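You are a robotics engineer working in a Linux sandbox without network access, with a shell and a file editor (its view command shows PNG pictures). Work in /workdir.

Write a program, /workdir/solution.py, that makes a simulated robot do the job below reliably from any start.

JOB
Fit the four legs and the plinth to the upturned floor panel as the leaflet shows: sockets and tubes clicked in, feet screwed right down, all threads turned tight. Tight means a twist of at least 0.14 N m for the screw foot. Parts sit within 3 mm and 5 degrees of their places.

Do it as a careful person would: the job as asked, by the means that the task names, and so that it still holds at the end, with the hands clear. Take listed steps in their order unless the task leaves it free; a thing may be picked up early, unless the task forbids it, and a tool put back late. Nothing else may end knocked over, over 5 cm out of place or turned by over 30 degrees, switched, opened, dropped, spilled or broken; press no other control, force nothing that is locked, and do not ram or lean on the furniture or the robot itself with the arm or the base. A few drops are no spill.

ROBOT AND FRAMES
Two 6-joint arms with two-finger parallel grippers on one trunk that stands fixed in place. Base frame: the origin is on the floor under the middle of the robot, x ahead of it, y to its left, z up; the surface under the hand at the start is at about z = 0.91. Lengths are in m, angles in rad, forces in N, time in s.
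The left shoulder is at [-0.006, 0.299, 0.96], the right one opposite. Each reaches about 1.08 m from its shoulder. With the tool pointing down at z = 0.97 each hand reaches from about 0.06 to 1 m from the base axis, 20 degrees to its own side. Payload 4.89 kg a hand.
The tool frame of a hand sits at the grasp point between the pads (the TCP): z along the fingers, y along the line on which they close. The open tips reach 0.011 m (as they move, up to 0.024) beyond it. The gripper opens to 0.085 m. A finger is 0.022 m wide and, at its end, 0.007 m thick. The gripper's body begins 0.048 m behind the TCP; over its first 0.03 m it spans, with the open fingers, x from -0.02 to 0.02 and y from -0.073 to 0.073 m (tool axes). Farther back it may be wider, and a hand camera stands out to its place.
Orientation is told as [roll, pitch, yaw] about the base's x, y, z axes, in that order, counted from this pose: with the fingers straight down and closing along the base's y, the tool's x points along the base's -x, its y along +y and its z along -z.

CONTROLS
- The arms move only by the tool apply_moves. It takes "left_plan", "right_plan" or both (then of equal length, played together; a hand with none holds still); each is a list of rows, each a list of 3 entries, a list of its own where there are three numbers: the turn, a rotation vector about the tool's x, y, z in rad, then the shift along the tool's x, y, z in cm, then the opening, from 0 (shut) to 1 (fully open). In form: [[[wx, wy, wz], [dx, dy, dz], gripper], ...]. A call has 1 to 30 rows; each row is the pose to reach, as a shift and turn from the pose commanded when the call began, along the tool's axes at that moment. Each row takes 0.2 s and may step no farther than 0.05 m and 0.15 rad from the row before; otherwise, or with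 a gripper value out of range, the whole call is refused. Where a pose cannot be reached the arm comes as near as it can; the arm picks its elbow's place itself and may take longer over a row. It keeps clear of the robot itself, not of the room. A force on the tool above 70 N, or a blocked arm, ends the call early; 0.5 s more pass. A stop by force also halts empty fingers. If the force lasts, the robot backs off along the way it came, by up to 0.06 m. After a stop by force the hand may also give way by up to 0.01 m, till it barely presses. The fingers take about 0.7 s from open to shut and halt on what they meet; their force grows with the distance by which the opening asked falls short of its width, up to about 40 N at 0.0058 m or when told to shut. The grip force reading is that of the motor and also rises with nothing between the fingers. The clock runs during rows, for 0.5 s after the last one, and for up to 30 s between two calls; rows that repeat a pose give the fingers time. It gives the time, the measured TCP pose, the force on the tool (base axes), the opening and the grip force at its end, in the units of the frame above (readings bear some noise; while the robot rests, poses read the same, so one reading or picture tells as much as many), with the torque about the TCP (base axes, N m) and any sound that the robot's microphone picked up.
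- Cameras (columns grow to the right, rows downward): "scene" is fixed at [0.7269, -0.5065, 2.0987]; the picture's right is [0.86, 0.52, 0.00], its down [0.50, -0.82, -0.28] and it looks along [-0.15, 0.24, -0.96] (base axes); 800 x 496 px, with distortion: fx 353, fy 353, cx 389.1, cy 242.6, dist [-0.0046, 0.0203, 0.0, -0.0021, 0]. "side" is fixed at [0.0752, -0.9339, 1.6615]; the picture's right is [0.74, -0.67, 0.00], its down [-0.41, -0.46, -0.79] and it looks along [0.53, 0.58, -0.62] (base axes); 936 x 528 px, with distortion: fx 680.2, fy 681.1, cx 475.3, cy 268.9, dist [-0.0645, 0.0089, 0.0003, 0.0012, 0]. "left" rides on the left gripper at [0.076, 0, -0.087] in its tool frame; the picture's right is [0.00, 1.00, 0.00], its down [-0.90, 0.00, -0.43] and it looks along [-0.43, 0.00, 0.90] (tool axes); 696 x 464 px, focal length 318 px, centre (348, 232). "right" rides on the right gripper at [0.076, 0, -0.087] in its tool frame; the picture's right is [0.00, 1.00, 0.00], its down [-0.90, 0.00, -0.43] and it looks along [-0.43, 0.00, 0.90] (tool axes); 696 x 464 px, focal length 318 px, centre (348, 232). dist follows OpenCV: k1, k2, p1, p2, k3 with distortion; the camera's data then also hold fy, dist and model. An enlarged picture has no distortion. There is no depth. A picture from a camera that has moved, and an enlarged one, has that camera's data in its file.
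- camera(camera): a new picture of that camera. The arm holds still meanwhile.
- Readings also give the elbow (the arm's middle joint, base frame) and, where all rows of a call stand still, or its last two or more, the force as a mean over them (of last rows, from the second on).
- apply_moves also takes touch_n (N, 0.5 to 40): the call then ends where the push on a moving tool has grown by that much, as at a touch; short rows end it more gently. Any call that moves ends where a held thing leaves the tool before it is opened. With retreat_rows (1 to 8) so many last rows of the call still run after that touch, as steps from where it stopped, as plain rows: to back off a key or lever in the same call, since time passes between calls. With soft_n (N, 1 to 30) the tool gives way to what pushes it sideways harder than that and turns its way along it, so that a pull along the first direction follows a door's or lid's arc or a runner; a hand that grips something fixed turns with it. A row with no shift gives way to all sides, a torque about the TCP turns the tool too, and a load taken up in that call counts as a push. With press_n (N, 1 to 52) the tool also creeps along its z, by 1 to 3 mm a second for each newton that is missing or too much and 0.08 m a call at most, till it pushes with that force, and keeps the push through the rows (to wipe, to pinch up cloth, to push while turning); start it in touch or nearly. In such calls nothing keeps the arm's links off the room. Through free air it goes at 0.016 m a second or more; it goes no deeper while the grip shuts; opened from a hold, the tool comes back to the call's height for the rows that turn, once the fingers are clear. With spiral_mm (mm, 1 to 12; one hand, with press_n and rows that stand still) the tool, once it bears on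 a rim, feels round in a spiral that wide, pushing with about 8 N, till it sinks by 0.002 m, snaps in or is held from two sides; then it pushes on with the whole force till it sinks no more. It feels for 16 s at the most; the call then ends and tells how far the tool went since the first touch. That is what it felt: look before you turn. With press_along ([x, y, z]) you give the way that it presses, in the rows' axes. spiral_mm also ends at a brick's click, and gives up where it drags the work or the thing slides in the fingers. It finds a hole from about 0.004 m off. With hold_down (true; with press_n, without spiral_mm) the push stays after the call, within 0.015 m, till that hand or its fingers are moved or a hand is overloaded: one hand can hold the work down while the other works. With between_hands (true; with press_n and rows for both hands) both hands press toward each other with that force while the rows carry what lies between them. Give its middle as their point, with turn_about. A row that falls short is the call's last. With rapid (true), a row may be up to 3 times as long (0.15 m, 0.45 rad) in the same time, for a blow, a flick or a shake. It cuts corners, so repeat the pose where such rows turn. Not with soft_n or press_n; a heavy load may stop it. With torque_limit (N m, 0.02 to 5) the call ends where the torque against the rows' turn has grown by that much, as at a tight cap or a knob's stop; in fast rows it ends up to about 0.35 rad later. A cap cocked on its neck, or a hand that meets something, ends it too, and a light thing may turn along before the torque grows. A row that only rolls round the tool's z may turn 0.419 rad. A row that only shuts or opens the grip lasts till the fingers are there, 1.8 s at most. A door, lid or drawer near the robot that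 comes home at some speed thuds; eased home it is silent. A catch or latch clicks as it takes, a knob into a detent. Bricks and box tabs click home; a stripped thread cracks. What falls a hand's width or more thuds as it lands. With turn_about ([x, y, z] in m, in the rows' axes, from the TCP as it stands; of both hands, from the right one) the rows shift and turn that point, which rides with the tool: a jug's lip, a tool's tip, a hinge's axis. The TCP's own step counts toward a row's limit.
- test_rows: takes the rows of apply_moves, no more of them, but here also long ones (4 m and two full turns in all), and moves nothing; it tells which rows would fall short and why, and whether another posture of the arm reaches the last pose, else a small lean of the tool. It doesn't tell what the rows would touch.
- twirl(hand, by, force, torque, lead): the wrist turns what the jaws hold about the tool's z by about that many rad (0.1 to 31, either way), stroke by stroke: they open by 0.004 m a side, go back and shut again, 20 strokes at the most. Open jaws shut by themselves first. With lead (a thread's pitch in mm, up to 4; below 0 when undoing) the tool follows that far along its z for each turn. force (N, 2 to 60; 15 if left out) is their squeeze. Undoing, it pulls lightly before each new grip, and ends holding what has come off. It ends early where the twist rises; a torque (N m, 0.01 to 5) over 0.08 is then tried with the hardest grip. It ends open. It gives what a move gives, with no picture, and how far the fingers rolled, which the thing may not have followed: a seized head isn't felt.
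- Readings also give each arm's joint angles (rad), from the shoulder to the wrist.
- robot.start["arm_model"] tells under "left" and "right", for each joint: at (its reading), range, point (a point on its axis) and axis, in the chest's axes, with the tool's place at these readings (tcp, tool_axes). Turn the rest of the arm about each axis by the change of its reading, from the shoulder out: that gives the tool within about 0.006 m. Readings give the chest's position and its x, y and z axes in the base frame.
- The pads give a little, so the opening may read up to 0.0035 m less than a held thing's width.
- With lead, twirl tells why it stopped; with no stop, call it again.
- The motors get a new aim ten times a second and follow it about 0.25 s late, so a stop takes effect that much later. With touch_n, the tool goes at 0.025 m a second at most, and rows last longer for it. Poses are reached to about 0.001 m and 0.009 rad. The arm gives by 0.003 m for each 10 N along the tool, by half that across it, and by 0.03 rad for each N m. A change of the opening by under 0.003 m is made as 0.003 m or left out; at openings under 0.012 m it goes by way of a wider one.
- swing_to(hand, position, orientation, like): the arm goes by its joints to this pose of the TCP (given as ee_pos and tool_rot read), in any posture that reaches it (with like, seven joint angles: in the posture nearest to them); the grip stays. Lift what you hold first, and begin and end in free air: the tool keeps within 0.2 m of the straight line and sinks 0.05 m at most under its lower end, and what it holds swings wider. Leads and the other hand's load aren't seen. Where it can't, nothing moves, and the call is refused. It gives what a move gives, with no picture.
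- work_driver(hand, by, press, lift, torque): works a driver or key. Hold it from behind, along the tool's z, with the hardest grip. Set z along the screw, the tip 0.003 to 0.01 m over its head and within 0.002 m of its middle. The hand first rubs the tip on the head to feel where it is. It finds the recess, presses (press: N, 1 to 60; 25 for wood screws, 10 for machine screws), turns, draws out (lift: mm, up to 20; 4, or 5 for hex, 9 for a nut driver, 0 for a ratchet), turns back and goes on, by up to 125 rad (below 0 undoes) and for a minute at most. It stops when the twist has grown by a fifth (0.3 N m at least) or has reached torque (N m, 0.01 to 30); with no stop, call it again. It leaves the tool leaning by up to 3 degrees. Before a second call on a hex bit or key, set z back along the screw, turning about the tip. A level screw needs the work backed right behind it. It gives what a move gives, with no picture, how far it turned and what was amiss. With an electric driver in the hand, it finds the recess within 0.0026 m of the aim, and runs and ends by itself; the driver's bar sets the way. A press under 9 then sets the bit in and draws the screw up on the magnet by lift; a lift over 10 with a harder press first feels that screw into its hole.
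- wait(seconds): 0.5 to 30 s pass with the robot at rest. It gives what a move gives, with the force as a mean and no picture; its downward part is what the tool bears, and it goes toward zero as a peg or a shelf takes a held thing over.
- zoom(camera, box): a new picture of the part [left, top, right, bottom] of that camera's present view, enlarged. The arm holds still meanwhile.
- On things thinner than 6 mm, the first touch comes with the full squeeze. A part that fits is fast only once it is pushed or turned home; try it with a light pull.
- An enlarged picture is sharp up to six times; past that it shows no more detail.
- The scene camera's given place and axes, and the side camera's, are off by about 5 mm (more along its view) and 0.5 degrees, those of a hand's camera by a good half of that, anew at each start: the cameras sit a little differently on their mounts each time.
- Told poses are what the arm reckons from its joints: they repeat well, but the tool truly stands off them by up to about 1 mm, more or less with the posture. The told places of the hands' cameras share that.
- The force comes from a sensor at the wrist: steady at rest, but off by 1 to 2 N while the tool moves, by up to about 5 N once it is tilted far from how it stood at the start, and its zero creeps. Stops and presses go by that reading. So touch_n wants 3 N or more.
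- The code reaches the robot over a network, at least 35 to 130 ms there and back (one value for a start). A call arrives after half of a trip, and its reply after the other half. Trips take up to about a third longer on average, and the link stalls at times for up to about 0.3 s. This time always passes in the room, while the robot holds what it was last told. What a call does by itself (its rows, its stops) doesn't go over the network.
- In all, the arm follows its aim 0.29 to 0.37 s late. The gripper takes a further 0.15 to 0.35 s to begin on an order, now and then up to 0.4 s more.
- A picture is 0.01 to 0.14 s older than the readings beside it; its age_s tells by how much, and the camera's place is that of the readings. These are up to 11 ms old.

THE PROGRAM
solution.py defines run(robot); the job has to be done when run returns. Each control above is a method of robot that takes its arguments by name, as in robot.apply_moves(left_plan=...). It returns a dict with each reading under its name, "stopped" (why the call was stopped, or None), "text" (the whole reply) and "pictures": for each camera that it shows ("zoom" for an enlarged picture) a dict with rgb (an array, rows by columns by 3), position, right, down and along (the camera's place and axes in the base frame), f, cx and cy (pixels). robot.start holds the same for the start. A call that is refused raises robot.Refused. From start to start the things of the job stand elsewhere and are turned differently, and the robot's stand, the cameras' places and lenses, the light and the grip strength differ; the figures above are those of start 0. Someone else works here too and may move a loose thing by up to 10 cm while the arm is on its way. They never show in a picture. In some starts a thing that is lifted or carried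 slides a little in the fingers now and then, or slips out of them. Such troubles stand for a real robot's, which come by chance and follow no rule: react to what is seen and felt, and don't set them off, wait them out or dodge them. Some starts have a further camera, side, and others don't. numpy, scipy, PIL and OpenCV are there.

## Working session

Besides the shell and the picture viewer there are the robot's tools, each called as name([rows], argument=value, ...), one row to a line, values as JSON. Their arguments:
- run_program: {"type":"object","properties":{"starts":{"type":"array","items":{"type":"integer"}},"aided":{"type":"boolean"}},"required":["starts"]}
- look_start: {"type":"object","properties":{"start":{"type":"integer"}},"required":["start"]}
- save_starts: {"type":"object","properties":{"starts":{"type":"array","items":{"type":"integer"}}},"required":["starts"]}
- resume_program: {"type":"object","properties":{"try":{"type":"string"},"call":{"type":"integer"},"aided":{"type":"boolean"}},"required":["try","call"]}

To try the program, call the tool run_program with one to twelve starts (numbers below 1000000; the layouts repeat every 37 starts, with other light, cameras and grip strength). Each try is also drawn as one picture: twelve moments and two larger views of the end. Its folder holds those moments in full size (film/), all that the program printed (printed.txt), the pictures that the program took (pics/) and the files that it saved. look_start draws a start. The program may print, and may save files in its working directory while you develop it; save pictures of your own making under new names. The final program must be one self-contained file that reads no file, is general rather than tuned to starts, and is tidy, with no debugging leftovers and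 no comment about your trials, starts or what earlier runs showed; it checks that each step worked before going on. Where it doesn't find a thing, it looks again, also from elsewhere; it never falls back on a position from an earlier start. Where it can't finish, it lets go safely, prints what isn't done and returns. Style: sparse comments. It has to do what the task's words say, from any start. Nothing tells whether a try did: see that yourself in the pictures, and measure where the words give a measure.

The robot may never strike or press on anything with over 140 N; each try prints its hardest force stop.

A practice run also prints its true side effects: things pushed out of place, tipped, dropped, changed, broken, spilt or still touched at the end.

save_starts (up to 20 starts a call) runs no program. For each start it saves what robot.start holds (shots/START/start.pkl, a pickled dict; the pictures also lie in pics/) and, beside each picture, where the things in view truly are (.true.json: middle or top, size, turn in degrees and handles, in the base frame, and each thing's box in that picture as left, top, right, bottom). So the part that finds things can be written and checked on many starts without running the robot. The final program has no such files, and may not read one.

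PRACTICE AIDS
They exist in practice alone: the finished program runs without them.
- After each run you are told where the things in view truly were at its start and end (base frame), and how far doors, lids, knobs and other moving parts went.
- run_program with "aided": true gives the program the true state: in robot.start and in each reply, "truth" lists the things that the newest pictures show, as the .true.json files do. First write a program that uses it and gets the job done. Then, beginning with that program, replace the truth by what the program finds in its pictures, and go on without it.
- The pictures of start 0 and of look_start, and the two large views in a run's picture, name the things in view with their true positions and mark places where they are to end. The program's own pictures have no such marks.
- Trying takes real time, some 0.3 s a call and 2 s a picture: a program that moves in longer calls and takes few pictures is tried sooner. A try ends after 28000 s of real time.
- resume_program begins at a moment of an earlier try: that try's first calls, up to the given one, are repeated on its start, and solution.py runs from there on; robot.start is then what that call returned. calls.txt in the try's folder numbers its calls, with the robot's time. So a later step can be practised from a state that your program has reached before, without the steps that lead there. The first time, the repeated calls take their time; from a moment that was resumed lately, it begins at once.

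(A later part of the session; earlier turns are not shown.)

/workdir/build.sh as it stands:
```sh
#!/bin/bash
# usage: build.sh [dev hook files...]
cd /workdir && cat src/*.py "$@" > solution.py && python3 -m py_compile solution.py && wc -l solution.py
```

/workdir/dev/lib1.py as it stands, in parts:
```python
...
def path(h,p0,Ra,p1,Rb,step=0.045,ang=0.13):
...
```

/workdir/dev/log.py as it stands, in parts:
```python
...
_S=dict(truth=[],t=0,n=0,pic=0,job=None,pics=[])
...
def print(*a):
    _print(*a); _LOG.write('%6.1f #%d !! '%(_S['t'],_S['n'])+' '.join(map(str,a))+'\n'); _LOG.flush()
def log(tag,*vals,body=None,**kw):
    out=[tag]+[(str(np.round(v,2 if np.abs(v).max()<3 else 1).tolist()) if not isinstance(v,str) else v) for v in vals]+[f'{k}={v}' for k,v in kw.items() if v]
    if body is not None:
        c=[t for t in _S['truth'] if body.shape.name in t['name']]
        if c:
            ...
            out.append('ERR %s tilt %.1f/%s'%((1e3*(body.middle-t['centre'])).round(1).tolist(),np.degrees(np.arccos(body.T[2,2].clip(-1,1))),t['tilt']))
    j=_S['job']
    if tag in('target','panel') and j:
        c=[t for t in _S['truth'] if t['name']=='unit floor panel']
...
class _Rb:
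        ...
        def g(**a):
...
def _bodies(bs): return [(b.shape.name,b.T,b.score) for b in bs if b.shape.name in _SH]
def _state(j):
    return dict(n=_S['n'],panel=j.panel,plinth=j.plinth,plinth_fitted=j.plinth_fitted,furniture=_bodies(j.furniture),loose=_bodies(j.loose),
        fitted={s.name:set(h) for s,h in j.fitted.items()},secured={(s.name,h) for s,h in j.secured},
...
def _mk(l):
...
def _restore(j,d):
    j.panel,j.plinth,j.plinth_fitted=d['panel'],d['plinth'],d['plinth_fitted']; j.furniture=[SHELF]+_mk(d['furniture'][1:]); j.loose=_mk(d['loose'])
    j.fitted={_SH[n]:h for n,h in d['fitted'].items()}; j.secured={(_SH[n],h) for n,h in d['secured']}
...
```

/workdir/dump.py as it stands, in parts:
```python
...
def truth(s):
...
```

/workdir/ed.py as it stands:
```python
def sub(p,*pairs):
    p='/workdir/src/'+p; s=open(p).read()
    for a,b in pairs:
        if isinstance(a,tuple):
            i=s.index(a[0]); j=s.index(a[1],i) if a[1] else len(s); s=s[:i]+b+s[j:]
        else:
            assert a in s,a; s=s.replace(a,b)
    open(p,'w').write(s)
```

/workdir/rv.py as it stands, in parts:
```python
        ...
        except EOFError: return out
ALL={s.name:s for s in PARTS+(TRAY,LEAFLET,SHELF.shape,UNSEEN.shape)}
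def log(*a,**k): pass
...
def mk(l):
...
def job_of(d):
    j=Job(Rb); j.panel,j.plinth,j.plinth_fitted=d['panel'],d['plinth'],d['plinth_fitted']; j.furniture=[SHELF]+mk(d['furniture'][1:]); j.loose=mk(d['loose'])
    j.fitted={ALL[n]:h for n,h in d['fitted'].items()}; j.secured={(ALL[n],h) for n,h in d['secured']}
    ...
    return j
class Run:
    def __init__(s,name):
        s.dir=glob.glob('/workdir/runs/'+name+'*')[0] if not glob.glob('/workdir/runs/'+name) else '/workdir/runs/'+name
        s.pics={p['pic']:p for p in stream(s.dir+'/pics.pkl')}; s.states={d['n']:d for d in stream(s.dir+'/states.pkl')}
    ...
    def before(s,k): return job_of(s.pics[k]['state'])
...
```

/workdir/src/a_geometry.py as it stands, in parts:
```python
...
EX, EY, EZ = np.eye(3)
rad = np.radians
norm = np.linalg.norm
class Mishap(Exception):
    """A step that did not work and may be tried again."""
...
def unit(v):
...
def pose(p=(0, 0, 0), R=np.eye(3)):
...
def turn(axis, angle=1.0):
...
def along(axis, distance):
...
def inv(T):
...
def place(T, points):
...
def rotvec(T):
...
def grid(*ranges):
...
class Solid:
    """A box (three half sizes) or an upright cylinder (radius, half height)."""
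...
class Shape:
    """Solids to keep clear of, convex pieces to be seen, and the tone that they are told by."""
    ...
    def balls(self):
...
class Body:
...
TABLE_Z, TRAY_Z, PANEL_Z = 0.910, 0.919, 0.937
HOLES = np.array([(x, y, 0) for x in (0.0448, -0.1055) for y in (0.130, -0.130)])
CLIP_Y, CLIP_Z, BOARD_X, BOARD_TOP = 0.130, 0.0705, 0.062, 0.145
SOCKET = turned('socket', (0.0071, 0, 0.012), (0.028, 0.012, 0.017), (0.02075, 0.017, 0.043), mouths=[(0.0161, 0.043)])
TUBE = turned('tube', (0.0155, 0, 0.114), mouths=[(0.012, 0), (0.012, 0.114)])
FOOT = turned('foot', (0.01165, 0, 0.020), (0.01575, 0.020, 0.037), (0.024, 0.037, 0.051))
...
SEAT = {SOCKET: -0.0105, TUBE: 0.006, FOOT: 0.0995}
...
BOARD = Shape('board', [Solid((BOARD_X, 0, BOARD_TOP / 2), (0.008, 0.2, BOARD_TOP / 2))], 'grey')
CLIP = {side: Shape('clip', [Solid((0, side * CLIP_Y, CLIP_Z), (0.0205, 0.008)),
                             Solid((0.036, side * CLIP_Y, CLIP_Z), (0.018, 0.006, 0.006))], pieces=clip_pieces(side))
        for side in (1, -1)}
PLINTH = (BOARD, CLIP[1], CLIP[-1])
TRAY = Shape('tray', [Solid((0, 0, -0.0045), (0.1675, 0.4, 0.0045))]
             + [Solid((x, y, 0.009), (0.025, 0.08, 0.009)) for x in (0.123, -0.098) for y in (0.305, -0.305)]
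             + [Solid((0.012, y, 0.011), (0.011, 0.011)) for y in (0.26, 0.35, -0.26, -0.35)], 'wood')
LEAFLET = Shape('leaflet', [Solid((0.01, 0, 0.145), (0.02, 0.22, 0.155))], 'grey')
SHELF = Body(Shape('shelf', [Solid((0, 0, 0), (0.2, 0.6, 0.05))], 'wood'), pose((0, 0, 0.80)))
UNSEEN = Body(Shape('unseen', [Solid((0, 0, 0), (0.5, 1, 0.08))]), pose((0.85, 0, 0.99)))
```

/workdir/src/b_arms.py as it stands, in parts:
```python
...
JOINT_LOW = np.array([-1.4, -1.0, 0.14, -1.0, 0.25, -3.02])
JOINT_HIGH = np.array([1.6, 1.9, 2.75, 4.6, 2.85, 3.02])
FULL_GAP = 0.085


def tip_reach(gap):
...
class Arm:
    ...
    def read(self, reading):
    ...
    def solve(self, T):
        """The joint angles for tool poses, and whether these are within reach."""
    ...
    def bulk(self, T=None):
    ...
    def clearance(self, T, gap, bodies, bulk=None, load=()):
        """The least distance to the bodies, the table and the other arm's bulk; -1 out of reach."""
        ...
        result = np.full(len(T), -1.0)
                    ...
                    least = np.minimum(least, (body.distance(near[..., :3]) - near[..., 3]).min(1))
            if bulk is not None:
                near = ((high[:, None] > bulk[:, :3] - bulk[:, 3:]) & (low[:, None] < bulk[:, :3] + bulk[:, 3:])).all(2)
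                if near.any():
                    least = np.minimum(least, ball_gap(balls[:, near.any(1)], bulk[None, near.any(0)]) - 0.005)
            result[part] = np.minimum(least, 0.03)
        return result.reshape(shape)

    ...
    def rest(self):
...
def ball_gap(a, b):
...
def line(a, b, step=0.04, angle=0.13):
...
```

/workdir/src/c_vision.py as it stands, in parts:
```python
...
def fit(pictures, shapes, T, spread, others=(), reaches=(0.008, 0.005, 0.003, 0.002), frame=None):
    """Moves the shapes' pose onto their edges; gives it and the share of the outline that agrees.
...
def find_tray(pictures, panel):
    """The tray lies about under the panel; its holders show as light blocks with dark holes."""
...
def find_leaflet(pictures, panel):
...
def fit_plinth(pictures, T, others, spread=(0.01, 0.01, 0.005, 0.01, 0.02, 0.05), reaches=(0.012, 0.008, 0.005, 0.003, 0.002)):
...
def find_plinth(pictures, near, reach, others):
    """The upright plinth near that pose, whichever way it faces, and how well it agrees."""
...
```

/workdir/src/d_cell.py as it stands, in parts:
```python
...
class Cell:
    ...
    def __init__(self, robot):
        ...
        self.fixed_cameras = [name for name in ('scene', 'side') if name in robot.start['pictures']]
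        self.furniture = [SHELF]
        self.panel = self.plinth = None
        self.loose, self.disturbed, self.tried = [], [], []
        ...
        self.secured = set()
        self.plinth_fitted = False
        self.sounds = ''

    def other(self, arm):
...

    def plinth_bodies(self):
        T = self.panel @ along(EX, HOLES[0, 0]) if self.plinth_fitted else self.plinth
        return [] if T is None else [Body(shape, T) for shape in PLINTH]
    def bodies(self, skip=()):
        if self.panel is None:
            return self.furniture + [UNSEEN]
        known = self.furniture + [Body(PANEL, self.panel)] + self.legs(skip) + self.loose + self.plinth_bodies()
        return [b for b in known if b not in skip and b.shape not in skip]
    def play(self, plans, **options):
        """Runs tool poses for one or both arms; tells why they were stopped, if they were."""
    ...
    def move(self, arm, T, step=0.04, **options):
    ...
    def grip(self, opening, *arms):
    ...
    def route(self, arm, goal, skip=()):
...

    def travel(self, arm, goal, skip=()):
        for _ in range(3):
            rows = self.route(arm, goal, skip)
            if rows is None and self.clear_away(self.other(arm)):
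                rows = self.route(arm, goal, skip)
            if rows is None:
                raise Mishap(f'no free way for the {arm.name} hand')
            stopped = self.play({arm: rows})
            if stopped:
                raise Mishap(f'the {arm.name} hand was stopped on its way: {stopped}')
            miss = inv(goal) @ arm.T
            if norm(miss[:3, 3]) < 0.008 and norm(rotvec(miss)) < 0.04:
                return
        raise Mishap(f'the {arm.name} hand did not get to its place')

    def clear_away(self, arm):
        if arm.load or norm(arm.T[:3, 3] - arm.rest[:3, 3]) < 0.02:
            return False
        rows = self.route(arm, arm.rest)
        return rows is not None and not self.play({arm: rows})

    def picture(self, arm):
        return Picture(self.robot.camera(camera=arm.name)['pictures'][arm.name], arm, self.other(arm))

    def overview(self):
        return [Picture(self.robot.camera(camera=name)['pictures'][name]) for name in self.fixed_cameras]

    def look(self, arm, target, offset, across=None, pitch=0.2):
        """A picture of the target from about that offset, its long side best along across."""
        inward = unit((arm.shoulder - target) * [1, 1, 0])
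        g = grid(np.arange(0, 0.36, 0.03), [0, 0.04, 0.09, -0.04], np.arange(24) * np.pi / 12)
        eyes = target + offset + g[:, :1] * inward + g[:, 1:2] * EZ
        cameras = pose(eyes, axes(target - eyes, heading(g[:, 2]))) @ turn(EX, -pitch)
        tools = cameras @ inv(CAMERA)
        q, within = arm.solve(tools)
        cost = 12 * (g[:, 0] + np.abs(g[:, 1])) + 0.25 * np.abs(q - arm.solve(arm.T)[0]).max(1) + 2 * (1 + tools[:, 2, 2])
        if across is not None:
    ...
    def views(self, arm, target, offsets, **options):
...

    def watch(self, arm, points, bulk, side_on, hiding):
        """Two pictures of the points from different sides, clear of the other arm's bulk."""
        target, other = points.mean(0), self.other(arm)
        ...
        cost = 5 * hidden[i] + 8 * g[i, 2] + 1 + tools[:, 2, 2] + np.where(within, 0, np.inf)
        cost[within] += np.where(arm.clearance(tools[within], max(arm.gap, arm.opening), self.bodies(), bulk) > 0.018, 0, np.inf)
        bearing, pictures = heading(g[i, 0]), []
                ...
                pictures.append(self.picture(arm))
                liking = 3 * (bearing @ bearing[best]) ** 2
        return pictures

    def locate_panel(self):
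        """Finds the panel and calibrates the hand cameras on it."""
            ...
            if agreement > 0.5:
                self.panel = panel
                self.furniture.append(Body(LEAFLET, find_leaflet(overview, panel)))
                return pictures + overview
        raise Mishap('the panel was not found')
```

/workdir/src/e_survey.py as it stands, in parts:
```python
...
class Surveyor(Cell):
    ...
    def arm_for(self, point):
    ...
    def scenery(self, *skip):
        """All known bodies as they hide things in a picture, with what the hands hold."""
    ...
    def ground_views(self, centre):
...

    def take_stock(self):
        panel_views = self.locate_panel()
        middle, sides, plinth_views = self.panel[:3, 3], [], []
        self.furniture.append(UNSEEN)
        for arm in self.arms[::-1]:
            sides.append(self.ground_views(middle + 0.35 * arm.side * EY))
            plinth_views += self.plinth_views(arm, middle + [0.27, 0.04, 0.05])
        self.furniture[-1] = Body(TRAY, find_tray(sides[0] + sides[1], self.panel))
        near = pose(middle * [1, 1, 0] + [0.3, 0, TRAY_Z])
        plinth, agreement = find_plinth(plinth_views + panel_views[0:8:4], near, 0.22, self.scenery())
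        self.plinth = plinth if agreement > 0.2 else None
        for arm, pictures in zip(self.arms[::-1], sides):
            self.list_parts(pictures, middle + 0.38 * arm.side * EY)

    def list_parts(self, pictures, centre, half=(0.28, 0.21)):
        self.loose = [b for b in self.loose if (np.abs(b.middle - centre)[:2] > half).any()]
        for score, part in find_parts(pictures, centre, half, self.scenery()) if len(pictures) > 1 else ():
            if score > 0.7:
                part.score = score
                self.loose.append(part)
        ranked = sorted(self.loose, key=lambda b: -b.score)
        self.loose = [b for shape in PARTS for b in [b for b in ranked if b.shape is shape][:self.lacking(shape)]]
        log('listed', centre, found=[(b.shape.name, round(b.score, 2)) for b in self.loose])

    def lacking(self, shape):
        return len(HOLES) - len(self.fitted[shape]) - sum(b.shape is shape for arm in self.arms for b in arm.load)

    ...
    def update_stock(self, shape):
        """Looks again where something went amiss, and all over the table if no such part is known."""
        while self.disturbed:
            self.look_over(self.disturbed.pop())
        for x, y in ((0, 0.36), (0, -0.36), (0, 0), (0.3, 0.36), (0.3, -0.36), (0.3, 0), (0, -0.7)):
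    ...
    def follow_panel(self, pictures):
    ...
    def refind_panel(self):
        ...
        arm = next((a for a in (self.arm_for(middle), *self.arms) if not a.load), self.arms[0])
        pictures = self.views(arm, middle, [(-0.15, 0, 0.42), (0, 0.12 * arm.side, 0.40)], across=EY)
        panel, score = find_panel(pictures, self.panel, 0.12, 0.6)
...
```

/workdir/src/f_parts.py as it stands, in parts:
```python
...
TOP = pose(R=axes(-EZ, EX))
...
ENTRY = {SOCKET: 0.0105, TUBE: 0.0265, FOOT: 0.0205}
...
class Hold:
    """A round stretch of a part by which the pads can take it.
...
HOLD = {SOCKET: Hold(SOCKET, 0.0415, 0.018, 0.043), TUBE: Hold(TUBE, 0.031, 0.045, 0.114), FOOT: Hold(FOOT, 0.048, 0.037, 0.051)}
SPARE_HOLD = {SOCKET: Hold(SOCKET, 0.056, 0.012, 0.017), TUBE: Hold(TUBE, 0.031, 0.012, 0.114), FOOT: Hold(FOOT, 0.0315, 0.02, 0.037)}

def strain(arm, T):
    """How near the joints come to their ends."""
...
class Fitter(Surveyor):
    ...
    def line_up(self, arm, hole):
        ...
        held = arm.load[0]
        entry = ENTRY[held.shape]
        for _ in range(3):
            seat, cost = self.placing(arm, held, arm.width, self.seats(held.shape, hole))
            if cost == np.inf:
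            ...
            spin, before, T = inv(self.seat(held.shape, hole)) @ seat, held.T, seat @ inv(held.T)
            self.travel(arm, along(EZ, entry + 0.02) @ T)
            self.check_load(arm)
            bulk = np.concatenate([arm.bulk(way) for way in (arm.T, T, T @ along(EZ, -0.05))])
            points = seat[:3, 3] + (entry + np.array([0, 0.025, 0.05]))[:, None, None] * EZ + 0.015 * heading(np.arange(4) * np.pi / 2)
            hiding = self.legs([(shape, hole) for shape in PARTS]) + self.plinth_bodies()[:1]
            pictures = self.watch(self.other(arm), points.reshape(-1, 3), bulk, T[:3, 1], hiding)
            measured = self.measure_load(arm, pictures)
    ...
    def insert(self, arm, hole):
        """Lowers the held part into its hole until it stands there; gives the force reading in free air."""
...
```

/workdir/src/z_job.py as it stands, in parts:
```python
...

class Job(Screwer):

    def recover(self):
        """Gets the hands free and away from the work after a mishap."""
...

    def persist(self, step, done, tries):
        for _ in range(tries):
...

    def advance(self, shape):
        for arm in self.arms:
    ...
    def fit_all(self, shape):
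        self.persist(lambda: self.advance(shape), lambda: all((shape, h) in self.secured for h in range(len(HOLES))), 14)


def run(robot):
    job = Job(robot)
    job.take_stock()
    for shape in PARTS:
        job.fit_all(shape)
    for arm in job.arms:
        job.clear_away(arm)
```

```bash
cd /workdir; cat > /tmp/e.py <<'E'
import sys; sys.path.insert(0,'/workdir')
from ed import sub
sub('a_geometry.py',
 ("LEAFLET = Shape(", "STAND = Shape('stand', [Solid((BOARD_X, 0, -0.005), (0.04, 0.2, 0.005)), Solid((BOARD_X, 0, 0.01), (0.035, 0.08, 0.012))], 'wood')\nLEAFLET = Shape("))
sub('b_arms.py',
 (("            if bulk is not None:\n                near","            result[part]"),
  """            if bulk is not None:
                near = ((high[:, None] + 0.04 > bulk[:, :3] - bulk[:, 3:]) & (low[:, None] - 0.04 < bulk[:, :3] + bulk[:, 3:])).all(2)
                if near.any():
                    least = np.minimum(least, ball_gap(balls[:, near.any(1)] * PADDING, bulk[None, near.any(0)] * PADDING) - 0.005)
"""),
 ("FULL_GAP = 0.085\n","FULL_GAP = 0.085\nPADDING = np.array([1, 1, 1, 1.25])\n"))
sub('d_cell.py',
 ("        self.furniture = [SHELF]\n","        self.furniture = {SHELF.shape: SHELF}\n"),
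 ("        self.plinth_fitted = False\n","        self.plinth_fitted = self.shifted = False\n"),
 ("            return self.furniture + [UNSEEN]\n        known = self.furniture + [","            return [SHELF, UNSEEN]\n        known = list(self.furniture.values()) + ["),
 ("self.furniture.append(Body(LEAFLET, find_leaflet(overview, panel)))","self.furniture[LEAFLET] = Body(LEAFLET, find_leaflet(overview, panel))"),
 (("    def travel(self","    def picture("),
 """    def travel(self, arm, goal, skip=()):
        for _ in range(4):
            rows = self.route(arm, goal, skip)
            if rows is None and self.clear_away(self.other(arm)):
                rows = self.route(arm, goal, skip)
            stopped = rows is not None and self.play({arm: rows})
            if stopped:
                raise Mishap(f'the {arm.name} hand was stopped on its way: {stopped}')
            miss = inv(goal) @ arm.T
            if norm(miss[:3, 3]) < 0.008 and norm(rotvec(miss)) < 0.04:
                return
            if not self.make_way(arm):
                break
        raise Mishap(f'no free way for the {arm.name} hand')

    def make_way(self, arm):
        \"\"\"Moves a hemmed-in hand a little in the direction that frees it most.\"\"\"
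        shifts = unit(grid([0, -1, 1], [0, -1, 1], [0, 1]))
        T = pose(shifts * np.array([0.015, 0.03, 0.06])[:, None, None]) @ arm.T
        room = arm.clearance(T, arm.gap, self.bodies(), self.other(arm).bulk(), arm.load)
        best = np.where(room.min(0) > room[0, 0] - 0.002, room.sum(0), -9).argmax()
        log('make way', shifts[best], 1e3 * room[:, best], 1e3 * room[0, 0])
        return best > 0 and not self.move(arm, T[-1, best], 0.02)

    def clear_away(self, arm):
        if arm.load or norm(arm.T[:3, 3] - arm.rest[:3, 3]) < 0.02:
            return False
        for _ in range(3):
            rows = self.route(arm, arm.rest)
            if rows is not None and not self.play({arm: rows}) and norm(arm.T[:3, 3] - arm.rest[:3, 3]) < 0.02:
                return True
            if not self.make_way(arm):
                break
        return False

"""),
 ("    def watch(self, arm, points, bulk, side_on, hiding):\n        \"\"\"Two pictures of the points from different sides, clear of the other arm's bulk.\"\"\"",
  "    def watch(self, arm, points, side_on, hiding):\n        \"\"\"Two pictures from different sides of points that lie at the other hand.\"\"\""),
 ("self.bodies(), bulk) > 0.018","self.bodies(), other.bulk()) > 0.018"),
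 ("                liking = 3 * (bearing @ bearing[best]) ** 2\n","                liking = 3 * (bearing @ bearing[best]) ** 2\n        self.clear_away(arm)\n"),
)
sub('e_survey.py',
 (("    def take_stock(","    def list_parts("),
 """    def take_stock(self):
        self.locate_panel()
        self.furniture[TRAY] = UNSEEN
        self.survey()

    def survey(self):
        \"\"\"Finds the tray, the plinth and the loose parts round the panel.\"\"\"
        middle, sides, plinth_views = self.panel[:3, 3], [], []
        for arm in self.arms:
            sides.append(self.ground_views(middle + 0.35 * arm.side * EY))
            plinth_views += [] if self.plinth_fitted else self.plinth_views(arm, middle + [0.27, 0.04, 0.05])
        self.furniture[TRAY] = Body(TRAY, find_tray(sides[0] + sides[1], self.panel))
        if not self.plinth_fitted and self.spot_plinth(plinth_views, middle + 0.3 * EX, TRAY_Z, 0.22):
            self.furniture.setdefault(STAND, Body(STAND, self.plinth))
        for arm, pictures in zip(self.arms, sides):
            self.list_parts(pictures, middle + 0.38 * arm.side * EY)
        self.shifted = False

    def spot_plinth(self, pictures, centre, floor, reach):
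        plinth, agreement = find_plinth(pictures, pose(centre * [1, 1, 0] + floor * EZ), reach, self.scenery(*PLINTH))
        log('plinth', agreement, plinth[:3, 3], np.degrees(rotvec(plinth)), plinth=plinth)
        if agreement > 0.2:
            self.plinth = plinth
        return agreement > 0.2

"""),
 ("        while self.disturbed:\n","        if self.disturbed:\n            self.refind_panel()\n        if self.shifted:\n            self.survey()\n        while self.disturbed:\n"),
 ("        self.panel = panel\n        self.follow_panel(pictures)","        before, self.panel = self.panel, panel\n        self.follow_panel(pictures)\n        self.shifted |= norm(self.panel[:2, 3] - before[:2, 3]) > 0.01"),
 ("        pictures = self.views(arm, middle, [(-0.15, 0, 0.42)","        self.clear_away(self.other(arm))\n        pictures = self.views(arm, middle, [(-0.15, 0, 0.42)"),
)
sub('d_cell.py',("                return pictures + overview\n","                return\n"))
sub('f_parts.py',
 ("FOOT: Hold(FOOT, 0.0315, 0.02, 0.037)","FOOT: Hold(FOOT, 0.034, 0.02, 0.037)"),
 ("        entry = ENTRY[held.shape]\n        for _ in range(3):\n            seat, cost","        entry, hover = ENTRY[held.shape], 0.036 if held.shape is SOCKET else 0.02\n        for _ in range(3):\n            seat, cost"),
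 ("along(EZ, entry + 0.02) @ T)","along(EZ, entry + hover) @ T)"),
 ("            bulk = np.concatenate([arm.bulk(way) for way in (arm.T, T, T @ along(EZ, -0.05))])\n",""),
 ("np.array([0, 0.025, 0.05])","np.array([0, hover + 0.005, hover + 0.03])"),
 ("points.reshape(-1, 3), bulk, T[:3, 1]","points.reshape(-1, 3), T[:3, 1]"),
)
sub('z_job.py',(("    def persist(","    def advance("),
 """    def persist(self, step, done, mishaps):
        for _ in range(4 * mishaps):
            if done():
                return
            try:
                step()
            except Mishap as mishap:
                print(f'Trying again: {mishap}.')
                self.recover()
                mishaps -= 1
                if not mishaps:
                    break
        if not done():
            raise Mishap('too many tries')

"""),("len(HOLES))), 14)","len(HOLES))), 10)"),
 ("class Job(Screwer)","class Job(Carrier)"),
 (("def run(robot)",None),"""def run(robot):
    job = Job(robot)
    job.take_stock()
    job.fit_all(SOCKET)
    job.fit_all(TUBE)
    job.persist(job.advance_plinth, lambda: job.plinth_fitted, 5)
    job.fit_all(FOOT)
    for arm in job.arms:
        job.clear_away(arm)
"""))
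E
python /tmp/e.py
cat > src/h_plinth.py <<'E'

# ---------------------------------------------------------------- the plinth

RING_WIDTH, BOARD_WIDTH = 0.0415, 0.016
RING_GRIPS = grid(rad([36, 42, 48, 54, 60]), rad(np.arange(-36, 37, 6)))
HOVER = SEAT[TUBE] + TUBE.height - CLIP_Z + 0.008


def through(*poses, step=0.04, angle=0.13):
    return np.concatenate([poses[0][None]] + [line(a, b, step, angle) for a, b in zip(poses, poses[1:])])


def at_height(T, z):
    return along(EZ, z - T[..., 2, 3]) @ T


def unbroken(arm, T):
    """Whether the arm can follow the poses (first axis) without a joint going round."""
    q, within = arm.solve(T)
    return within.all(0) & (np.abs(np.diff(q, axis=0)) < 0.6).all((0, -1))


class Carrier(Screwer):
    """Carries the plinth by its two clips and slides these down over the front tubes."""

    def plinth_way(self, start, **steps):
        seat = self.plinth_seat()
        return through(start, *[at_height(T, PANEL_Z + HOVER + 0.02) for T in (start, seat)], seat, **steps)

    def plan_rings(self, start):
        """Each hand's pose in the plinth's frame as it holds a clip, and the cost."""
        way, bodies, options = self.plinth_way(start, step=0.05), self.bodies(PLINTH), []
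        for arm in self.arms:
            G = pose((0, arm.side * CLIP_Y, CLIP_Z)) @ turn(EZ, RING_GRIPS[:, 1]) @ turn(EY, -RING_GRIPS[:, 0]) @ TOP @ along(EZ, -0.006)
            T = np.concatenate([[start @ G @ along(EZ, -0.05)], way[:, None] @ G, [way[-1] @ G @ along(EZ, -0.05)]])
            usable = np.flatnonzero(unbroken(arm, T))
            T, opened = T[:, usable], RING_WIDTH + 0.018
            room = np.minimum(arm.clearance(T, RING_WIDTH, bodies).min(0, initial=1),
                              arm.clearance(T[[0, 1, -2, -1]], opened, bodies).min(0, initial=1))
            room = np.minimum(room, arm.clearance(T[1], opened, [Body(BOARD, start)]))
            cost = strain(arm, T).max(0, initial=0) * 0.5 + 300 * (0.004 - room).clip(0) + np.abs(RING_GRIPS[usable, 0] - 0.8)
            options.append([(c, RING_GRIPS[i, 1], G[i]) for c, i, r in zip(cost, usable, room) if r > 0.002])
        pairs = sorted(((a[0] + b[0] + 4 * max(0, 0.8 - abs(a[1] - b[1])), a[2], b[2]) for a, b in itertools.product(*options)),
                       key=lambda pair: pair[0])
        left, right = self.arms
        for cost, a, b in pairs[:40]:
            if all(left.clearance(T @ a, RING_WIDTH + 0.018, [], right.bulk(T @ b)) > 0.01 for T in (way[0], way[-1])):
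                return {left: a, right: b}, cost
        return None, np.inf

    def carry(self, grips, poses, **options):
        """Moves the plinth through these poses; grips gives each hand's pose in its frame."""
        stopped = self.play({arm: poses @ G for arm, G in grips.items()}, **options)
        self.plinth = poses[-1] if not stopped else pose(np.mean([(arm.T @ inv(G))[:3, 3] for arm, G in grips.items()], 0), poses[-1][:3, :3])
        if any(abs(arm.gap - arm.width) > 0.004 for arm in grips):
            raise Mishap('the plinth slipped from the fingers')
        return stopped

    def take_rings(self):
        grips = self.plan_rings(self.plinth)[0]
        for arm in self.arms:
            self.clear_away(arm)
        for arm, G in grips.items():
            arm.opening, arm.width = RING_WIDTH + 0.018, RING_WIDTH
            self.travel(arm, self.plinth @ G @ along(EZ, -0.05))
        pictures = [self.picture(arm) for arm in self.arms]
        seen, agreement = fit_plinth(pictures, self.plinth, self.scenery(*PLINTH), (0.003, 0.003, 0.002, 0.003, 0.01, 0.01), (0.005, 0.003, 0.002, 0.0015))
        log('rings', agreement, 1e3 * (seen - self.plinth)[:3, 3], np.degrees(rotvec(inv(self.plinth) @ seen)), plinth=seen)
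        if agreement < 0.3:
            raise Mishap('the plinth is not where it was')
        self.plinth = seen
        if self.play({arm: seen @ G @ along(EZ, np.linspace(-0.045, 0, 6)) for arm, G in grips.items()}, touch_n=5):
            raise Mishap('a clip could not be reached')
        self.grip(0, *self.arms)
        log('gripped', [1e3 * arm.gap for arm in self.arms], *[arm.force for arm in self.arms])
        if any(abs(arm.gap - RING_WIDTH) > 0.004 for arm in self.arms):
            raise Mishap('a clip was not gripped')
        return grips

    def ring_misses(self):
        """How far each front tube lies from the clip above it, as the hand's own camera sees them."""
        misses = []
        for hole, arm in enumerate(self.arms):
            picture, seat = self.picture(arm), self.seat(TUBE, hole)
            frame = self.plinth @ pose((0, arm.side * CLIP_Y, CLIP_Z))
            clip, a = fit([picture], [CLIP[arm.side]], self.plinth, (0.002, 0.002, 0.0005, 0, 0, 0), (), (0.003, 0.002, 0.0015), frame)
            tube, b = fit([picture], TUBE.mouths[1:], seat, (0.003, 0.003, 0, 0, 0, 0), [Body(CLIP[arm.side], clip)], (0.004, 0.003, 0.002, 0.0015))
            ring = place(clip, inv(self.plinth)[None, :3] @ frame[:, 3])[0]
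            log('ring', a, 1e3 * (clip - self.plinth)[:3, 3], 'tube', b, 1e3 * (tube - seat)[:2, 3])
            misses.append(((tube if b > 0.3 else seat)[:3, 3] - (ring if a > 0.3 else frame[:3, 3])) * [1, 1, 0])
        return np.array(misses)

    def slide_on(self, grips):
        way = self.plinth_way(self.plinth)
        top = at_height(way[0], PANEL_Z + HOVER + 0.02)
        self.carry(grips, line(way[0], top, 0.012))
        log('lifted', *[arm.force for arm in self.arms])
        self.carry(grips, line(top, at_height(way[-1], top[2, 3]), 0.025, 0.06))
        for _ in range(4):
            for _ in range(3):
                misses = self.ring_misses()
                yaw = (misses[1] - misses[0]) @ self.plinth[:3, 0] / (2 * CLIP_Y)
                log('misses', 1e3 * misses)
                self.carry(grips, line(self.plinth, at_height(pose(misses.mean(0)) @ self.plinth @ turn(EZ, yaw), PANEL_Z + HOVER + 0.012)))
                if norm(misses.mean(0)) + CLIP_Y * abs(yaw) < 0.0012:
                    break
            for force in (5, 9):
                self.carry(grips, line(self.plinth, at_height(self.plinth, PANEL_Z - 0.004), 0.003), touch_n=force)
                log('slid', 1e3 * (self.plinth[2, 3] - PANEL_Z), *[arm.force for arm in self.arms])
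                if self.plinth[2, 3] < PANEL_Z + 0.003:
                    break
            if self.plinth[2, 3] < PANEL_Z + 0.012:
                return
            self.carry(grips, line(self.plinth, at_height(self.plinth, PANEL_Z + HOVER + 0.012), 0.01))
        raise Mishap('the clips do not go over the tubes')

    def check_plinth(self):
        seat = self.plinth_seat()
        pictures = self.plinth_views(self.arm_for(seat[:3, 3]), seat[:3, 3] + [0.03, 0, 0.05])
        self.follow_panel(pictures)
        seat = self.plinth_seat()
        seen, agreement = fit_plinth(pictures, seat, self.scenery(*PLINTH), (0.004, 0.004, 0.004, 0.02, 0.05, 0.02), (0.008, 0.005, 0.003, 0.002))
        miss = norm(Body(BOARD, seen).middle - Body(BOARD, seat).middle)
        log('plinth on', agreement, 1e3 * (seen - seat)[:3, 3], np.degrees(rotvec(inv(seat) @ seen)), 1e3 * miss, plinth=seen)
        self.plinth_fitted = agreement > 0.3 and miss < 0.007

    def refind_plinth(self):
        middle = self.panel[:3, 3]
        places = [(middle + 0.3 * EX, TRAY_Z, 0.22), (middle, PANEL_Z, 0.15)]
        if self.plinth is not None:
            places.insert(0, (Body(BOARD, self.plinth).middle, self.plinth[2, 3], 0.06))
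        for centre, floor, reach in places:
            pictures = [p for arm in self.arms for p in self.plinth_views(arm, centre * [1, 1, 0] + (floor + 0.07) * EZ)]
            if self.spot_plinth(pictures, centre, floor, reach):
                return
        raise Mishap('the plinth was not found standing')

    def advance_plinth(self):
        self.refind_panel()
        self.refind_plinth()
        if self.plan_rings(self.plinth)[0] is None:
            return self.turn_plinth()
        grips = self.take_rings()
        self.slide_on(grips)
        self.grip(RING_WIDTH + 0.016, *self.arms)
        self.play({arm: arm.T @ along(EZ, [-0.02, -0.05]) for arm in self.arms})
        self.check_plinth()

    def turn_plinth(self):
        raise SystemError('turn')
E
python - <<'E'
import sys; sys.path.insert(0,'/workdir')
from ed import sub
sub('d_cell.py',("    def plinth_bodies(self):\n        T = self.panel @ along(EX, HOLES[0, 0]) if","    def plinth_seat(self):\n        return self.panel @ along(EX, HOLES[0, 0])\n\n    def plinth_bodies(self):\n        T = self.plinth_seat() if"))
s=open('/workdir/dev/log.py').read()
s=s.replace("def log(tag,*vals,body=None,**kw):","def log(tag,*vals,body=None,plinth=None,**kw):")
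s=s.replace("    j=_S['job']\n    if tag in","""    if plinth is not None:
        c=[t for t in _S['truth'] if t['name']=='plinth board']
        if c: out.append('ERR %s yaw %.1f/%s tilt %s'%((1e3*(place(plinth,np.array([[.0285,0,.0725]]))[0]-c[0]['centre'])).round(1).tolist(),np.degrees(np.arctan2(plinth[1,0],plinth[0,0]))-90,c[0]['yaw'],c[0]['tilt']))
    j=_S['job']
    if tag in""")
s=s.replace("(TRAY,LEAFLET,SHELF.shape,UNSEEN.shape)","(TRAY,LEAFLET,STAND,SHELF.shape,UNSEEN.shape)").replace("_bodies(j.furniture)","_bodies(j.furniture.values())")
s=s.replace("j.furniture=[SHELF]+_mk(d['furniture'][1:])","j.furniture={b.shape:b for b in [SHELF]+_mk(d['furniture'][1:])}")
open('/workdir/dev/log.py','w').write(s)
s=open('/workdir/rv.py').read()
s=s.replace("(TRAY,LEAFLET,SHELF.shape,UNSEEN.shape)","(TRAY,LEAFLET,STAND,SHELF.shape,UNSEEN.shape)").replace("j.furniture=[SHELF]+mk(d['furniture'][1:])","j.furniture={b.shape:b for b in [SHELF]+mk(d['furniture'][1:])}")
open('/workdir/rv.py','w').write(s)
E
cat > t_pl.py <<'E'
from rv import *
from dump import truth
def tcell(s):
    T={t['name']:t for t in truth(s)}; j=Job(Rb); pa,pl=T['unit floor panel'],T['plinth board']
    y=(pa['yaw']+180)%180-90
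    j.panel=pose([*pa['centre'][:2],PANEL_Z])@turn(EZ,rad(y if s!=29 else -90))
    j.plinth=pose([*pl['centre'][:2],pl['centre'][2]-.0725])@turn(EZ,rad(pl['yaw']+90))@along(EX,-.0285)
    if abs(rad(pl['yaw']+90))<1.5 and s in (3,6,7,8,10,25,28): j.plinth=j.plinth@along(EX,.0285)@turn(EZ,np.pi)@along(EX,-.0285)
    j.furniture[TRAY]=Body(TRAY,pose([*pa['centre'][:2],TRAY_Z])); j.furniture[STAND]=Body(STAND,j.plinth)
    j.furniture[LEAFLET]=Body(LEAFLET,pose([pa['centre'][0]+.35,pa['centre'][1]-.5,TABLE_Z])@turn(EZ,-.2)@turn(EY,.42))
    j.loose=[Body(FOOT,pose(t['centre'])@pose(-FOOT.middle)) for n,t in T.items() if 'foot' in n]
    j.fitted[SOCKET]={0,1,2,3}; j.fitted[TUBE]={0,1,2,3}
    return j,pa,pl
if __name__=='__main__':
  import time
  for s in range(37):
    j,pa,pl=tcell(s); t=time.time(); g,c=j.plan_rings(j.plinth)
    f=lambda G:(round(np.degrees(np.arccos(-G[2,2]))),round(np.degrees(np.arctan2(G[1,2],G[0,2]))))
    print(s,pa['yaw'],pl['yaw'],j.plinth[:2,3].round(2),round(c,2),g and [f(G) for G in g.values()],round(time.time()-t,1))
E
./build.sh; python t_pl.py
```

```text
1783 solution.py
0 -90.0 -83.0 [ 0.82 -0.03] 0.24 [(42, 12), (36, -36)] 0.1
1 -90.0 -94.0 [0.88 0.06] 0.32 [(36, 36), (42, -12)] 0.1
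2 -90.0 -90.0 [ 0.94 -0.04] inf None 0.1
3 -90.0 93.0 [0.91 0.1 ] inf None 0.0
4 -91.0 -93.0 [ 0.81 -0.01] inf None 0.1
5 -90.0 -92.0 [ 0.87 -0.15] 0.27 [(42, 12), (36, -36)] 0.1
6 -90.0 86.0 [0.96 0.01] inf None 0.0
7 -90.0 78.0 [0.89 0.07] inf None 0.0
8 -90.0 89.0 [1.02 0.03] inf None 0.0
9 -90.0 -88.0 [ 0.86 -0.06] inf None 0.1
10 -90.0 87.0 [0.95 0.01] inf None 0.0
11 -90.0 -90.0 [ 0.99 -0.05] 0.39 [(48, -36), (42, 36)] 0.0
12 -90.0 -88.0 [ 0.81 -0.08] 0.24 [(42, 12), (36, -36)] 0.1
13 -90.0 -93.0 [ 0.92 -0.01] inf None 0.1
14 -90.0 -84.0 [0.86 0.06] 0.24 [(48, 18), (36, -30)] 0.1
15 -89.0 -88.0 [0.96 0.  ] 0.46 [(48, -36), (42, 36)] 0.1
16 -90.0 -93.0 [ 0.89 -0.1 ] inf None 0.1
17 -90.0 -99.0 [0.97 0.05] 0.74 [(42, 30), (42, -12)] 0.1
18 -90.0 -80.0 [0.83 0.01] 0.21 [(48, 12), (36, -36)] 0.0
19 -90.0 -88.0 [ 0.87 -0.07] 0.27 [(42, 12), (36, -36)] 0.1
20 -90.0 -101.0 [ 0.98 -0.09] 0.72 [(48, -36), (42, 36)] 0.0
21 -89.0 -91.0 [ 0.89 -0.01] inf None 0.1
22 -90.0 -99.0 [ 0.89 -0.  ] 0.41 [(36, 36), (42, -12)] 0.1
23 -90.0 -91.0 [ 0.97 -0.15] 0.47 [(48, -36), (48, 36)] 0.0
24 -90.0 -104.0 [0.89 0.07] 0.28 [(36, 36), (42, -12)] 0.0
25 -90.0 85.0 [0.95 0.15] inf None 0.0
26 -90.0 -90.0 [ 0.99 -0.05] 0.39 [(42, -36), (42, 36)] 0.0
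27 -91.0 -83.0 [ 0.84 -0.04] 0.24 [(42, 12), (36, -36)] 0.1
28 -90.0 86.0 [ 1.08 -0.13] inf None 0.0
29 179.0 -95.0 [0.86 0.07] inf None 0.0
30 -91.0 84.0 [ 1.12 -0.12] inf None 0.0
31 -91.0 -86.0 [0.86 0.06] inf None 0.1
32 -91.0 -88.0 [ 0.84 -0.04] inf None 0.1
33 -90.0 -86.0 [ 0.92 -0.03] 0.31 [(42, 12), (36, -36)] 0.1
34 -90.0 -90.0 [ 0.99 -0.04] 0.42 [(48, -36), (42, 36)] 0.0
35 -90.0 -91.0 [ 0.92 -0.04] inf None 0.1
36 -91.0 -90.0 [0.85 0.02] inf None 0.1
```

```bash
cd /workdir; cat > t_pl2.py <<'E'
from t_pl import *
for s in (2,4,9):
    j,_,_=tcell(s); start=j.plinth; way=j.plinth_way(start,step=.05); bodies=j.bodies(PLINTH)
    print(s)
    for arm in j.arms:
        G = pose((0, arm.side * CLIP_Y, CLIP_Z)) @ turn(EZ, RING_GRIPS[:, 1]) @ turn(EY, -RING_GRIPS[:, 0]) @ TOP @ along(EZ, -0.006)
        T = np.concatenate([[start @ G @ along(EZ, -0.05)], way[:, None] @ G, [way[-1] @ G @ along(EZ, -0.05)]])
        ok=unbroken(arm,T); room=arm.clearance(T,RING_WIDTH+.018,bodies).min(0)
        q=arm.solve(T)[0]
        for k in range(5): print(arm.name[0],' '.join('%4d'%(1e3*r) if o else '  q%d'%(1+np.argmax(((qq<JOINT_LOW)|(qq>JOINT_HIGH)).any(0))) for r,o,qq in list(zip(room,ok,np.moveaxis(q,1,0)))[13*k:13*k+13]))
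E
python t_pl2.py
```

```text
2
l    7    7    7   q6   q6   q6    7    7    7    7    7    7    7
l   11   11   11   q6   q6   q6    6    1    1    5   11   11   11
l   14   14   14   q6   q6   q6  -12  -21  -23  -18   -7    6    6
l   14   12   q6   q6   q6   q6  -28  -40  -37  -28  -12   -1  -10
l    8    0   q6   q6   q6   q6  -35  -48  -44  -44  -27  -11  -21
r    7    7    7    7    7    7    7   q6   q6    7    7    7    7
r   11   11   11   11    4   -2   -4   q6   q6   11   11   11   11
r    0    4   10    0  -13  -23   q6   q6   q6    3   10   14   14
r  -18   -6   -3  -12  -20  -38   q6   q6   q6   -9    0    7    8
r  -23  -19  -22  -38  -50  -49   q6   q6   q6   q6   -7    0    4
4
l    7    7   q6   q6   q6   q6    7    7    7    7    7    7    7
l   11   11   q6   q6   q6   q6   11   11   11   11   11   11   11
l   14   14   q6   q6   q6   q6   10   11    3    3    3   -1   -2
l   14   12   q6   q6   q6   q6   -4  -11  -26  -30  -22  -17  -22
l    8    0   q6   q6   q6   q6   q6  -18  -38  -45  -32  -16  -30
r    7    7    7    7    7    7    7   q6   q6   q6    7    7    7
r   11   11   11   10   10   11   11   q6   q6   q6   11   11   11
r    0   -7  -10   -8   -7    0   -5   q6   q6   q6    8   14   14
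r  -27  -35  -34  -24  -12  -13  -33   q6   q6   q6    0   10   14
r  -54  -52  -40  -25  -13  -25  -34   q6   q6   q6  -14   -4    8
9
l    7    7   q6   q6   q6    7    7    7    7    7    7    7    7
l   11   11   q6   q6   q6   11   11   11   11   11   11   11   11
l   14   14   q6   q6   q6   11   10    4    1    0    4    5    7
l   14   q6   q6   q6   q6   -3   -5  -24  -33  -28  -18   -9  -15
l    8   q6   q6   q6   q6  -18  -19  -33  -55  -51  -31  -15  -30
r    7    7    7    7    7    7   q6   q6    7    7    7    7    7
r   11   11    9    9   11   11   q6   q6   q6   11   11   11   11
r  -11  -13  -10   -6   -1    1   q6   q6   q6    4    9   14   14
r  -39  -34  -22   -9   -5  -19   q6   q6   q6  -11    6   12   14
r  -49  -37  -21  -10  -20  -32   q6   q6   q6  -14   -4    0    8
```

```bash
cd /workdir; python - <<'E'
from ed import sub
sub('h_plinth.py',("in pairs[:40]:","in pairs:"),("np.abs(RING_GRIPS[usable, 0] - 0.8)","2 * np.abs(RING_GRIPS[usable, 0] - 0.78)"),("300 * (0.004 - room)","100 * (0.009 - room)"))
E
./build.sh; python t_pl.py | cut -c1-90 | paste - - ; grep -n -E "inspect foot" runs/018_start4/log.txt | head -2; grep -B6 -m1 "inspect foot" runs/018_start4/log.txt | cut -c1-120; sed -n 255,275p runs/018_start4/calls.txt | paste - - - - -
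```

```text
1783 solution.py
0 -90.0 -83.0 [ 0.82 -0.03] 1.14 [(42, 12), (36, -36)] 0.1	1 -90.0 -94.0 [0.88 0.06] 1.23 [(36, 36), (42, -12)] 0.1
2 -90.0 -90.0 [ 0.94 -0.04] 1.22 [(42, -36), (42, 36)] 0.1	3 -90.0 93.0 [0.91 0.1 ] inf None 0.0
4 -91.0 -93.0 [ 0.81 -0.01] 1.26 [(36, 36), (42, -12)] 0.1	5 -90.0 -92.0 [ 0.87 -0.15] 1.17 [(42, 12), (36, -36)] 0.1
6 -90.0 86.0 [0.96 0.01] inf None 0.0	7 -90.0 78.0 [0.89 0.07] inf None 0.0
8 -90.0 89.0 [1.02 0.03] inf None 0.0	9 -90.0 -88.0 [ 0.86 -0.06] 1.19 [(42, 12), (36, -36)] 0.1
10 -90.0 87.0 [0.95 0.01] inf None 0.0	11 -90.0 -90.0 [ 0.99 -0.05] 1.19 [(42, -36), (42, 36)] 0.0
12 -90.0 -88.0 [ 0.81 -0.08] 1.14 [(42, 12), (36, -36)] 0.1	13 -90.0 -93.0 [ 0.92 -0.01] 1.33 [(36, 36), (42, -12)] 0.1
14 -90.0 -84.0 [0.86 0.06] 1.19 [(48, 18), (36, -30)] 0.1	15 -89.0 -88.0 [0.96 0.  ] 1.27 [(42, -36), (42, 36)] 0.1
16 -90.0 -93.0 [ 0.89 -0.1 ] 1.32 [(42, -36), (42, 36)] 0.1	17 -90.0 -99.0 [0.97 0.05] 1.54 [(42, 30), (42, -12)] 0.0
18 -90.0 -80.0 [0.83 0.01] 1.14 [(42, 12), (36, -36)] 0.1	19 -90.0 -88.0 [ 0.87 -0.07] 1.18 [(42, 12), (36, -36)] 0.1
20 -90.0 -101.0 [ 0.98 -0.09] 1.58 [(48, -36), (42, 36)] 0.0	21 -89.0 -91.0 [ 0.89 -0.01] 1.27 [(36, 30), (48, -18)] 0.1
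22 -90.0 -99.0 [ 0.89 -0.  ] 1.32 [(36, 36), (42, -12)] 0.0	23 -90.0 -91.0 [ 0.97 -0.15] 1.35 [(48, -36), (42, 36)] 0.0
24 -90.0 -104.0 [0.89 0.07] 1.19 [(36, 36), (42, -12)] 0.0	25 -90.0 85.0 [0.95 0.15] inf None 0.0
26 -90.0 -90.0 [ 0.99 -0.05] 1.19 [(42, -36), (42, 36)] 0.0	27 -91.0 -83.0 [ 0.84 -0.04] 1.14 [(42, 12), (36, -36)] 0.0
28 -90.0 86.0 [ 1.08 -0.13] inf None 0.0	29 179.0 -95.0 [0.86 0.07] inf None 0.0
30 -91.0 84.0 [ 1.12 -0.12] inf None 0.0	31 -91.0 -86.0 [0.86 0.06] 1.27 [(48, 18), (36, -30)] 0.1
32 -91.0 -88.0 [ 0.84 -0.04] 1.27 [(42, -36), (42, 36)] 0.1	33 -90.0 -86.0 [ 0.92 -0.03] 1.22 [(42, 12), (36, -36)] 0.1
34 -90.0 -90.0 [ 0.99 -0.04] 1.22 [(42, -36), (42, 36)] 0.0	35 -90.0 -91.0 [ 0.92 -0.04] 1.24 [(48, 18), (36, -30)] 0.1
36 -91.0 -90.0 [0.85 0.02] 1.3 [(36, 36), (42, -12)] 0.1	
91: 461.1 #225 p63 inspect foot 0.85 [1.13, -1.0, -0.32] ERR [-1.0, -1.7, 0.2] tilt 3.2/0
131: 649.4 #323 p74 inspect foot 0.83 [-0.5, -0.32, 0.79] ERR [0.1, -0.4, -0.7] tilt 0.6/0
 435.9 #213 p61 panel 0.77 [-0.76, -1.69] PERR [-0.8, -0.6]
 435.9 #213 p61 target 0.8 [1.21, 1.62, -0.67] PERR [-1.6, -2.3]
 441.4 #215 p61 lowered 4 [-0.15, 0.01, 1.94] [0.0, -0.2, 1.1]
 442.7 #216 p61 press 32 [3.5, 2.1, 23.2] 1005.1
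 443.8 #217 p61 TEXT heard: snap
 443.8 #217 p61 press 48 [6.6, 4.7, 35.0] 1003.8 sounds=heard: snap
 461.1 #225 p63 inspect foot 0.85 [1.13, -1.0, -0.32] ERR [-1.0, -1.7, 0.2] tilt 3.2/0
255 528.0 s apply_moves	256 529.1 s apply_moves	257 531.5 s apply_moves	258 534.0 s apply_moves	259 536.5 s apply_moves
260 537.4 s apply_moves	261 539.2 s apply_moves	262 541.5 s apply_moves	263 543.6 s apply_moves	264 544.7 s apply_moves
265 546.9 s apply_moves	266 549.4 s apply_moves	267 551.9 s apply_moves	268 552.8 s apply_moves	269 554.6 s apply_moves
270 556.9 s apply_moves	271 559.0 s apply_moves	272 560.1 s apply_moves	273 562.1 s apply_moves	274 563.8 s apply_moves
275 565.1 s apply_moves				
```

```bash
cd /workdir; cat > res.sh <<'E'
#!/bin/bash
# res.sh run call [extra hook files]
echo "RESUME=('$1',$2)" > /tmp/res.py; shift; shift
cat src/*.py /tmp/res.py dev/log.py "$@" > solution.py
E
chmod +x res.sh; cat > dev/nofeet.py <<'E'
_fa=Job.fit_all
Job.fit_all=lambda j,s: None if s is FOOT else _fa(j,s)
E
cat > dev/notplinth.py <<'E'
Job.advance_plinth=lambda j: (_ for _ in ()).throw(SystemError('stop before plinth'))
E
cat build.sh; ./res.sh 018_start4 220 dev/nofeet.py; sed -n 216,222p runs/018_start4/calls.txt
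```

```text
#!/bin/bash
# usage: build.sh [dev hook files...]
cd /workdir && cat src/*.py "$@" > solution.py && python3 -m py_compile solution.py && wc -l solution.py
216 442.7 s apply_moves
217 443.8 s apply_moves
218 445.1 s apply_moves
219 446.9 s apply_moves
220 448.0 s apply_moves
221 452.0 s apply_moves
222 455.8 s apply_moves
```

resume_program(try="018_start4", call=220, aided=true)

```text
start 4: the program ran to its end; ended at 529 s after 44 calls; force stops 0; side effects: none; picture: runs/019_start4/film.png
truly, at the start (base frame, m): unit floor panel middle [0.585, -0.048, 0.928], turned -91.0 degrees; plinth board middle [0.841, -0.012, 0.991], turned -93.0 degrees; leg socket middle [0.421, 0.222, 0.938], turned 132.0 degrees; leg socket middle [0.512, 0.36, 0.938], turned 8.0 degrees; leg socket middle [0.485, -0.307, 0.947], turned -91.0 degrees; leg socket middle [0.423, -0.444, 0.94], turned 163.0 degrees; leg tube middle [0.637, 0.228, 0.935], turned -3.0 degrees; leg tube middle [0.659, 0.302, 0.935], turned -72.0 degrees; leg tube middle [0.527, -0.367, 0.976], turned -102.0 degrees; leg tube middle [0.559, -0.434, 0.935], turned -62.0 degrees; screw foot middle [0.71, 0.211, 0.945], turned -91.0 degrees; screw foot middle [0.771, 0.354, 0.935], turned 72.0 degrees; screw foot middle [0.705, -0.309, 0.945], turned -91.0 degrees; screw foot middle [0.662, -0.424, 0.944], turned -146.0 degrees; leg parts board middle [0.585, -0.048, 0.925], turned -91.0 degrees
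truly, at the end (base frame, m): unit floor panel middle [0.585, -0.048, 0.928], turned -91.0 degrees; plinth board middle [0.657, -0.05, 1.009], turned -91.0 degrees; leg socket middle [0.481, 0.083, 0.948], turned 118.0 degrees; leg socket middle [0.631, 0.081, 0.948], turned 62.0 degrees; leg socket middle [0.628, -0.179, 0.948], turned 12.0 degrees; leg socket middle [0.478, -0.177, 0.948], turned -77.0 degrees; leg tube middle [0.631, 0.081, 1.0], turned 33.0 degrees; leg tube middle [0.481, 0.083, 1.0], turned 44.0 degrees; leg tube middle [0.628, -0.179, 1.0], turned 28.0 degrees; leg tube middle [0.478, -0.177, 1.0], turned 47.0 degrees; screw foot middle [0.71, 0.211, 0.945], turned -91.0 degrees; screw foot middle [0.771, 0.354, 0.935], turned 72.0 degrees; screw foot middle [0.705, -0.309, 0.945], turned -91.0 degrees; screw foot middle [0.662, -0.424, 0.944], turned -146.0 degrees
end t=529 calls 264 pics 16 cpu 3
```

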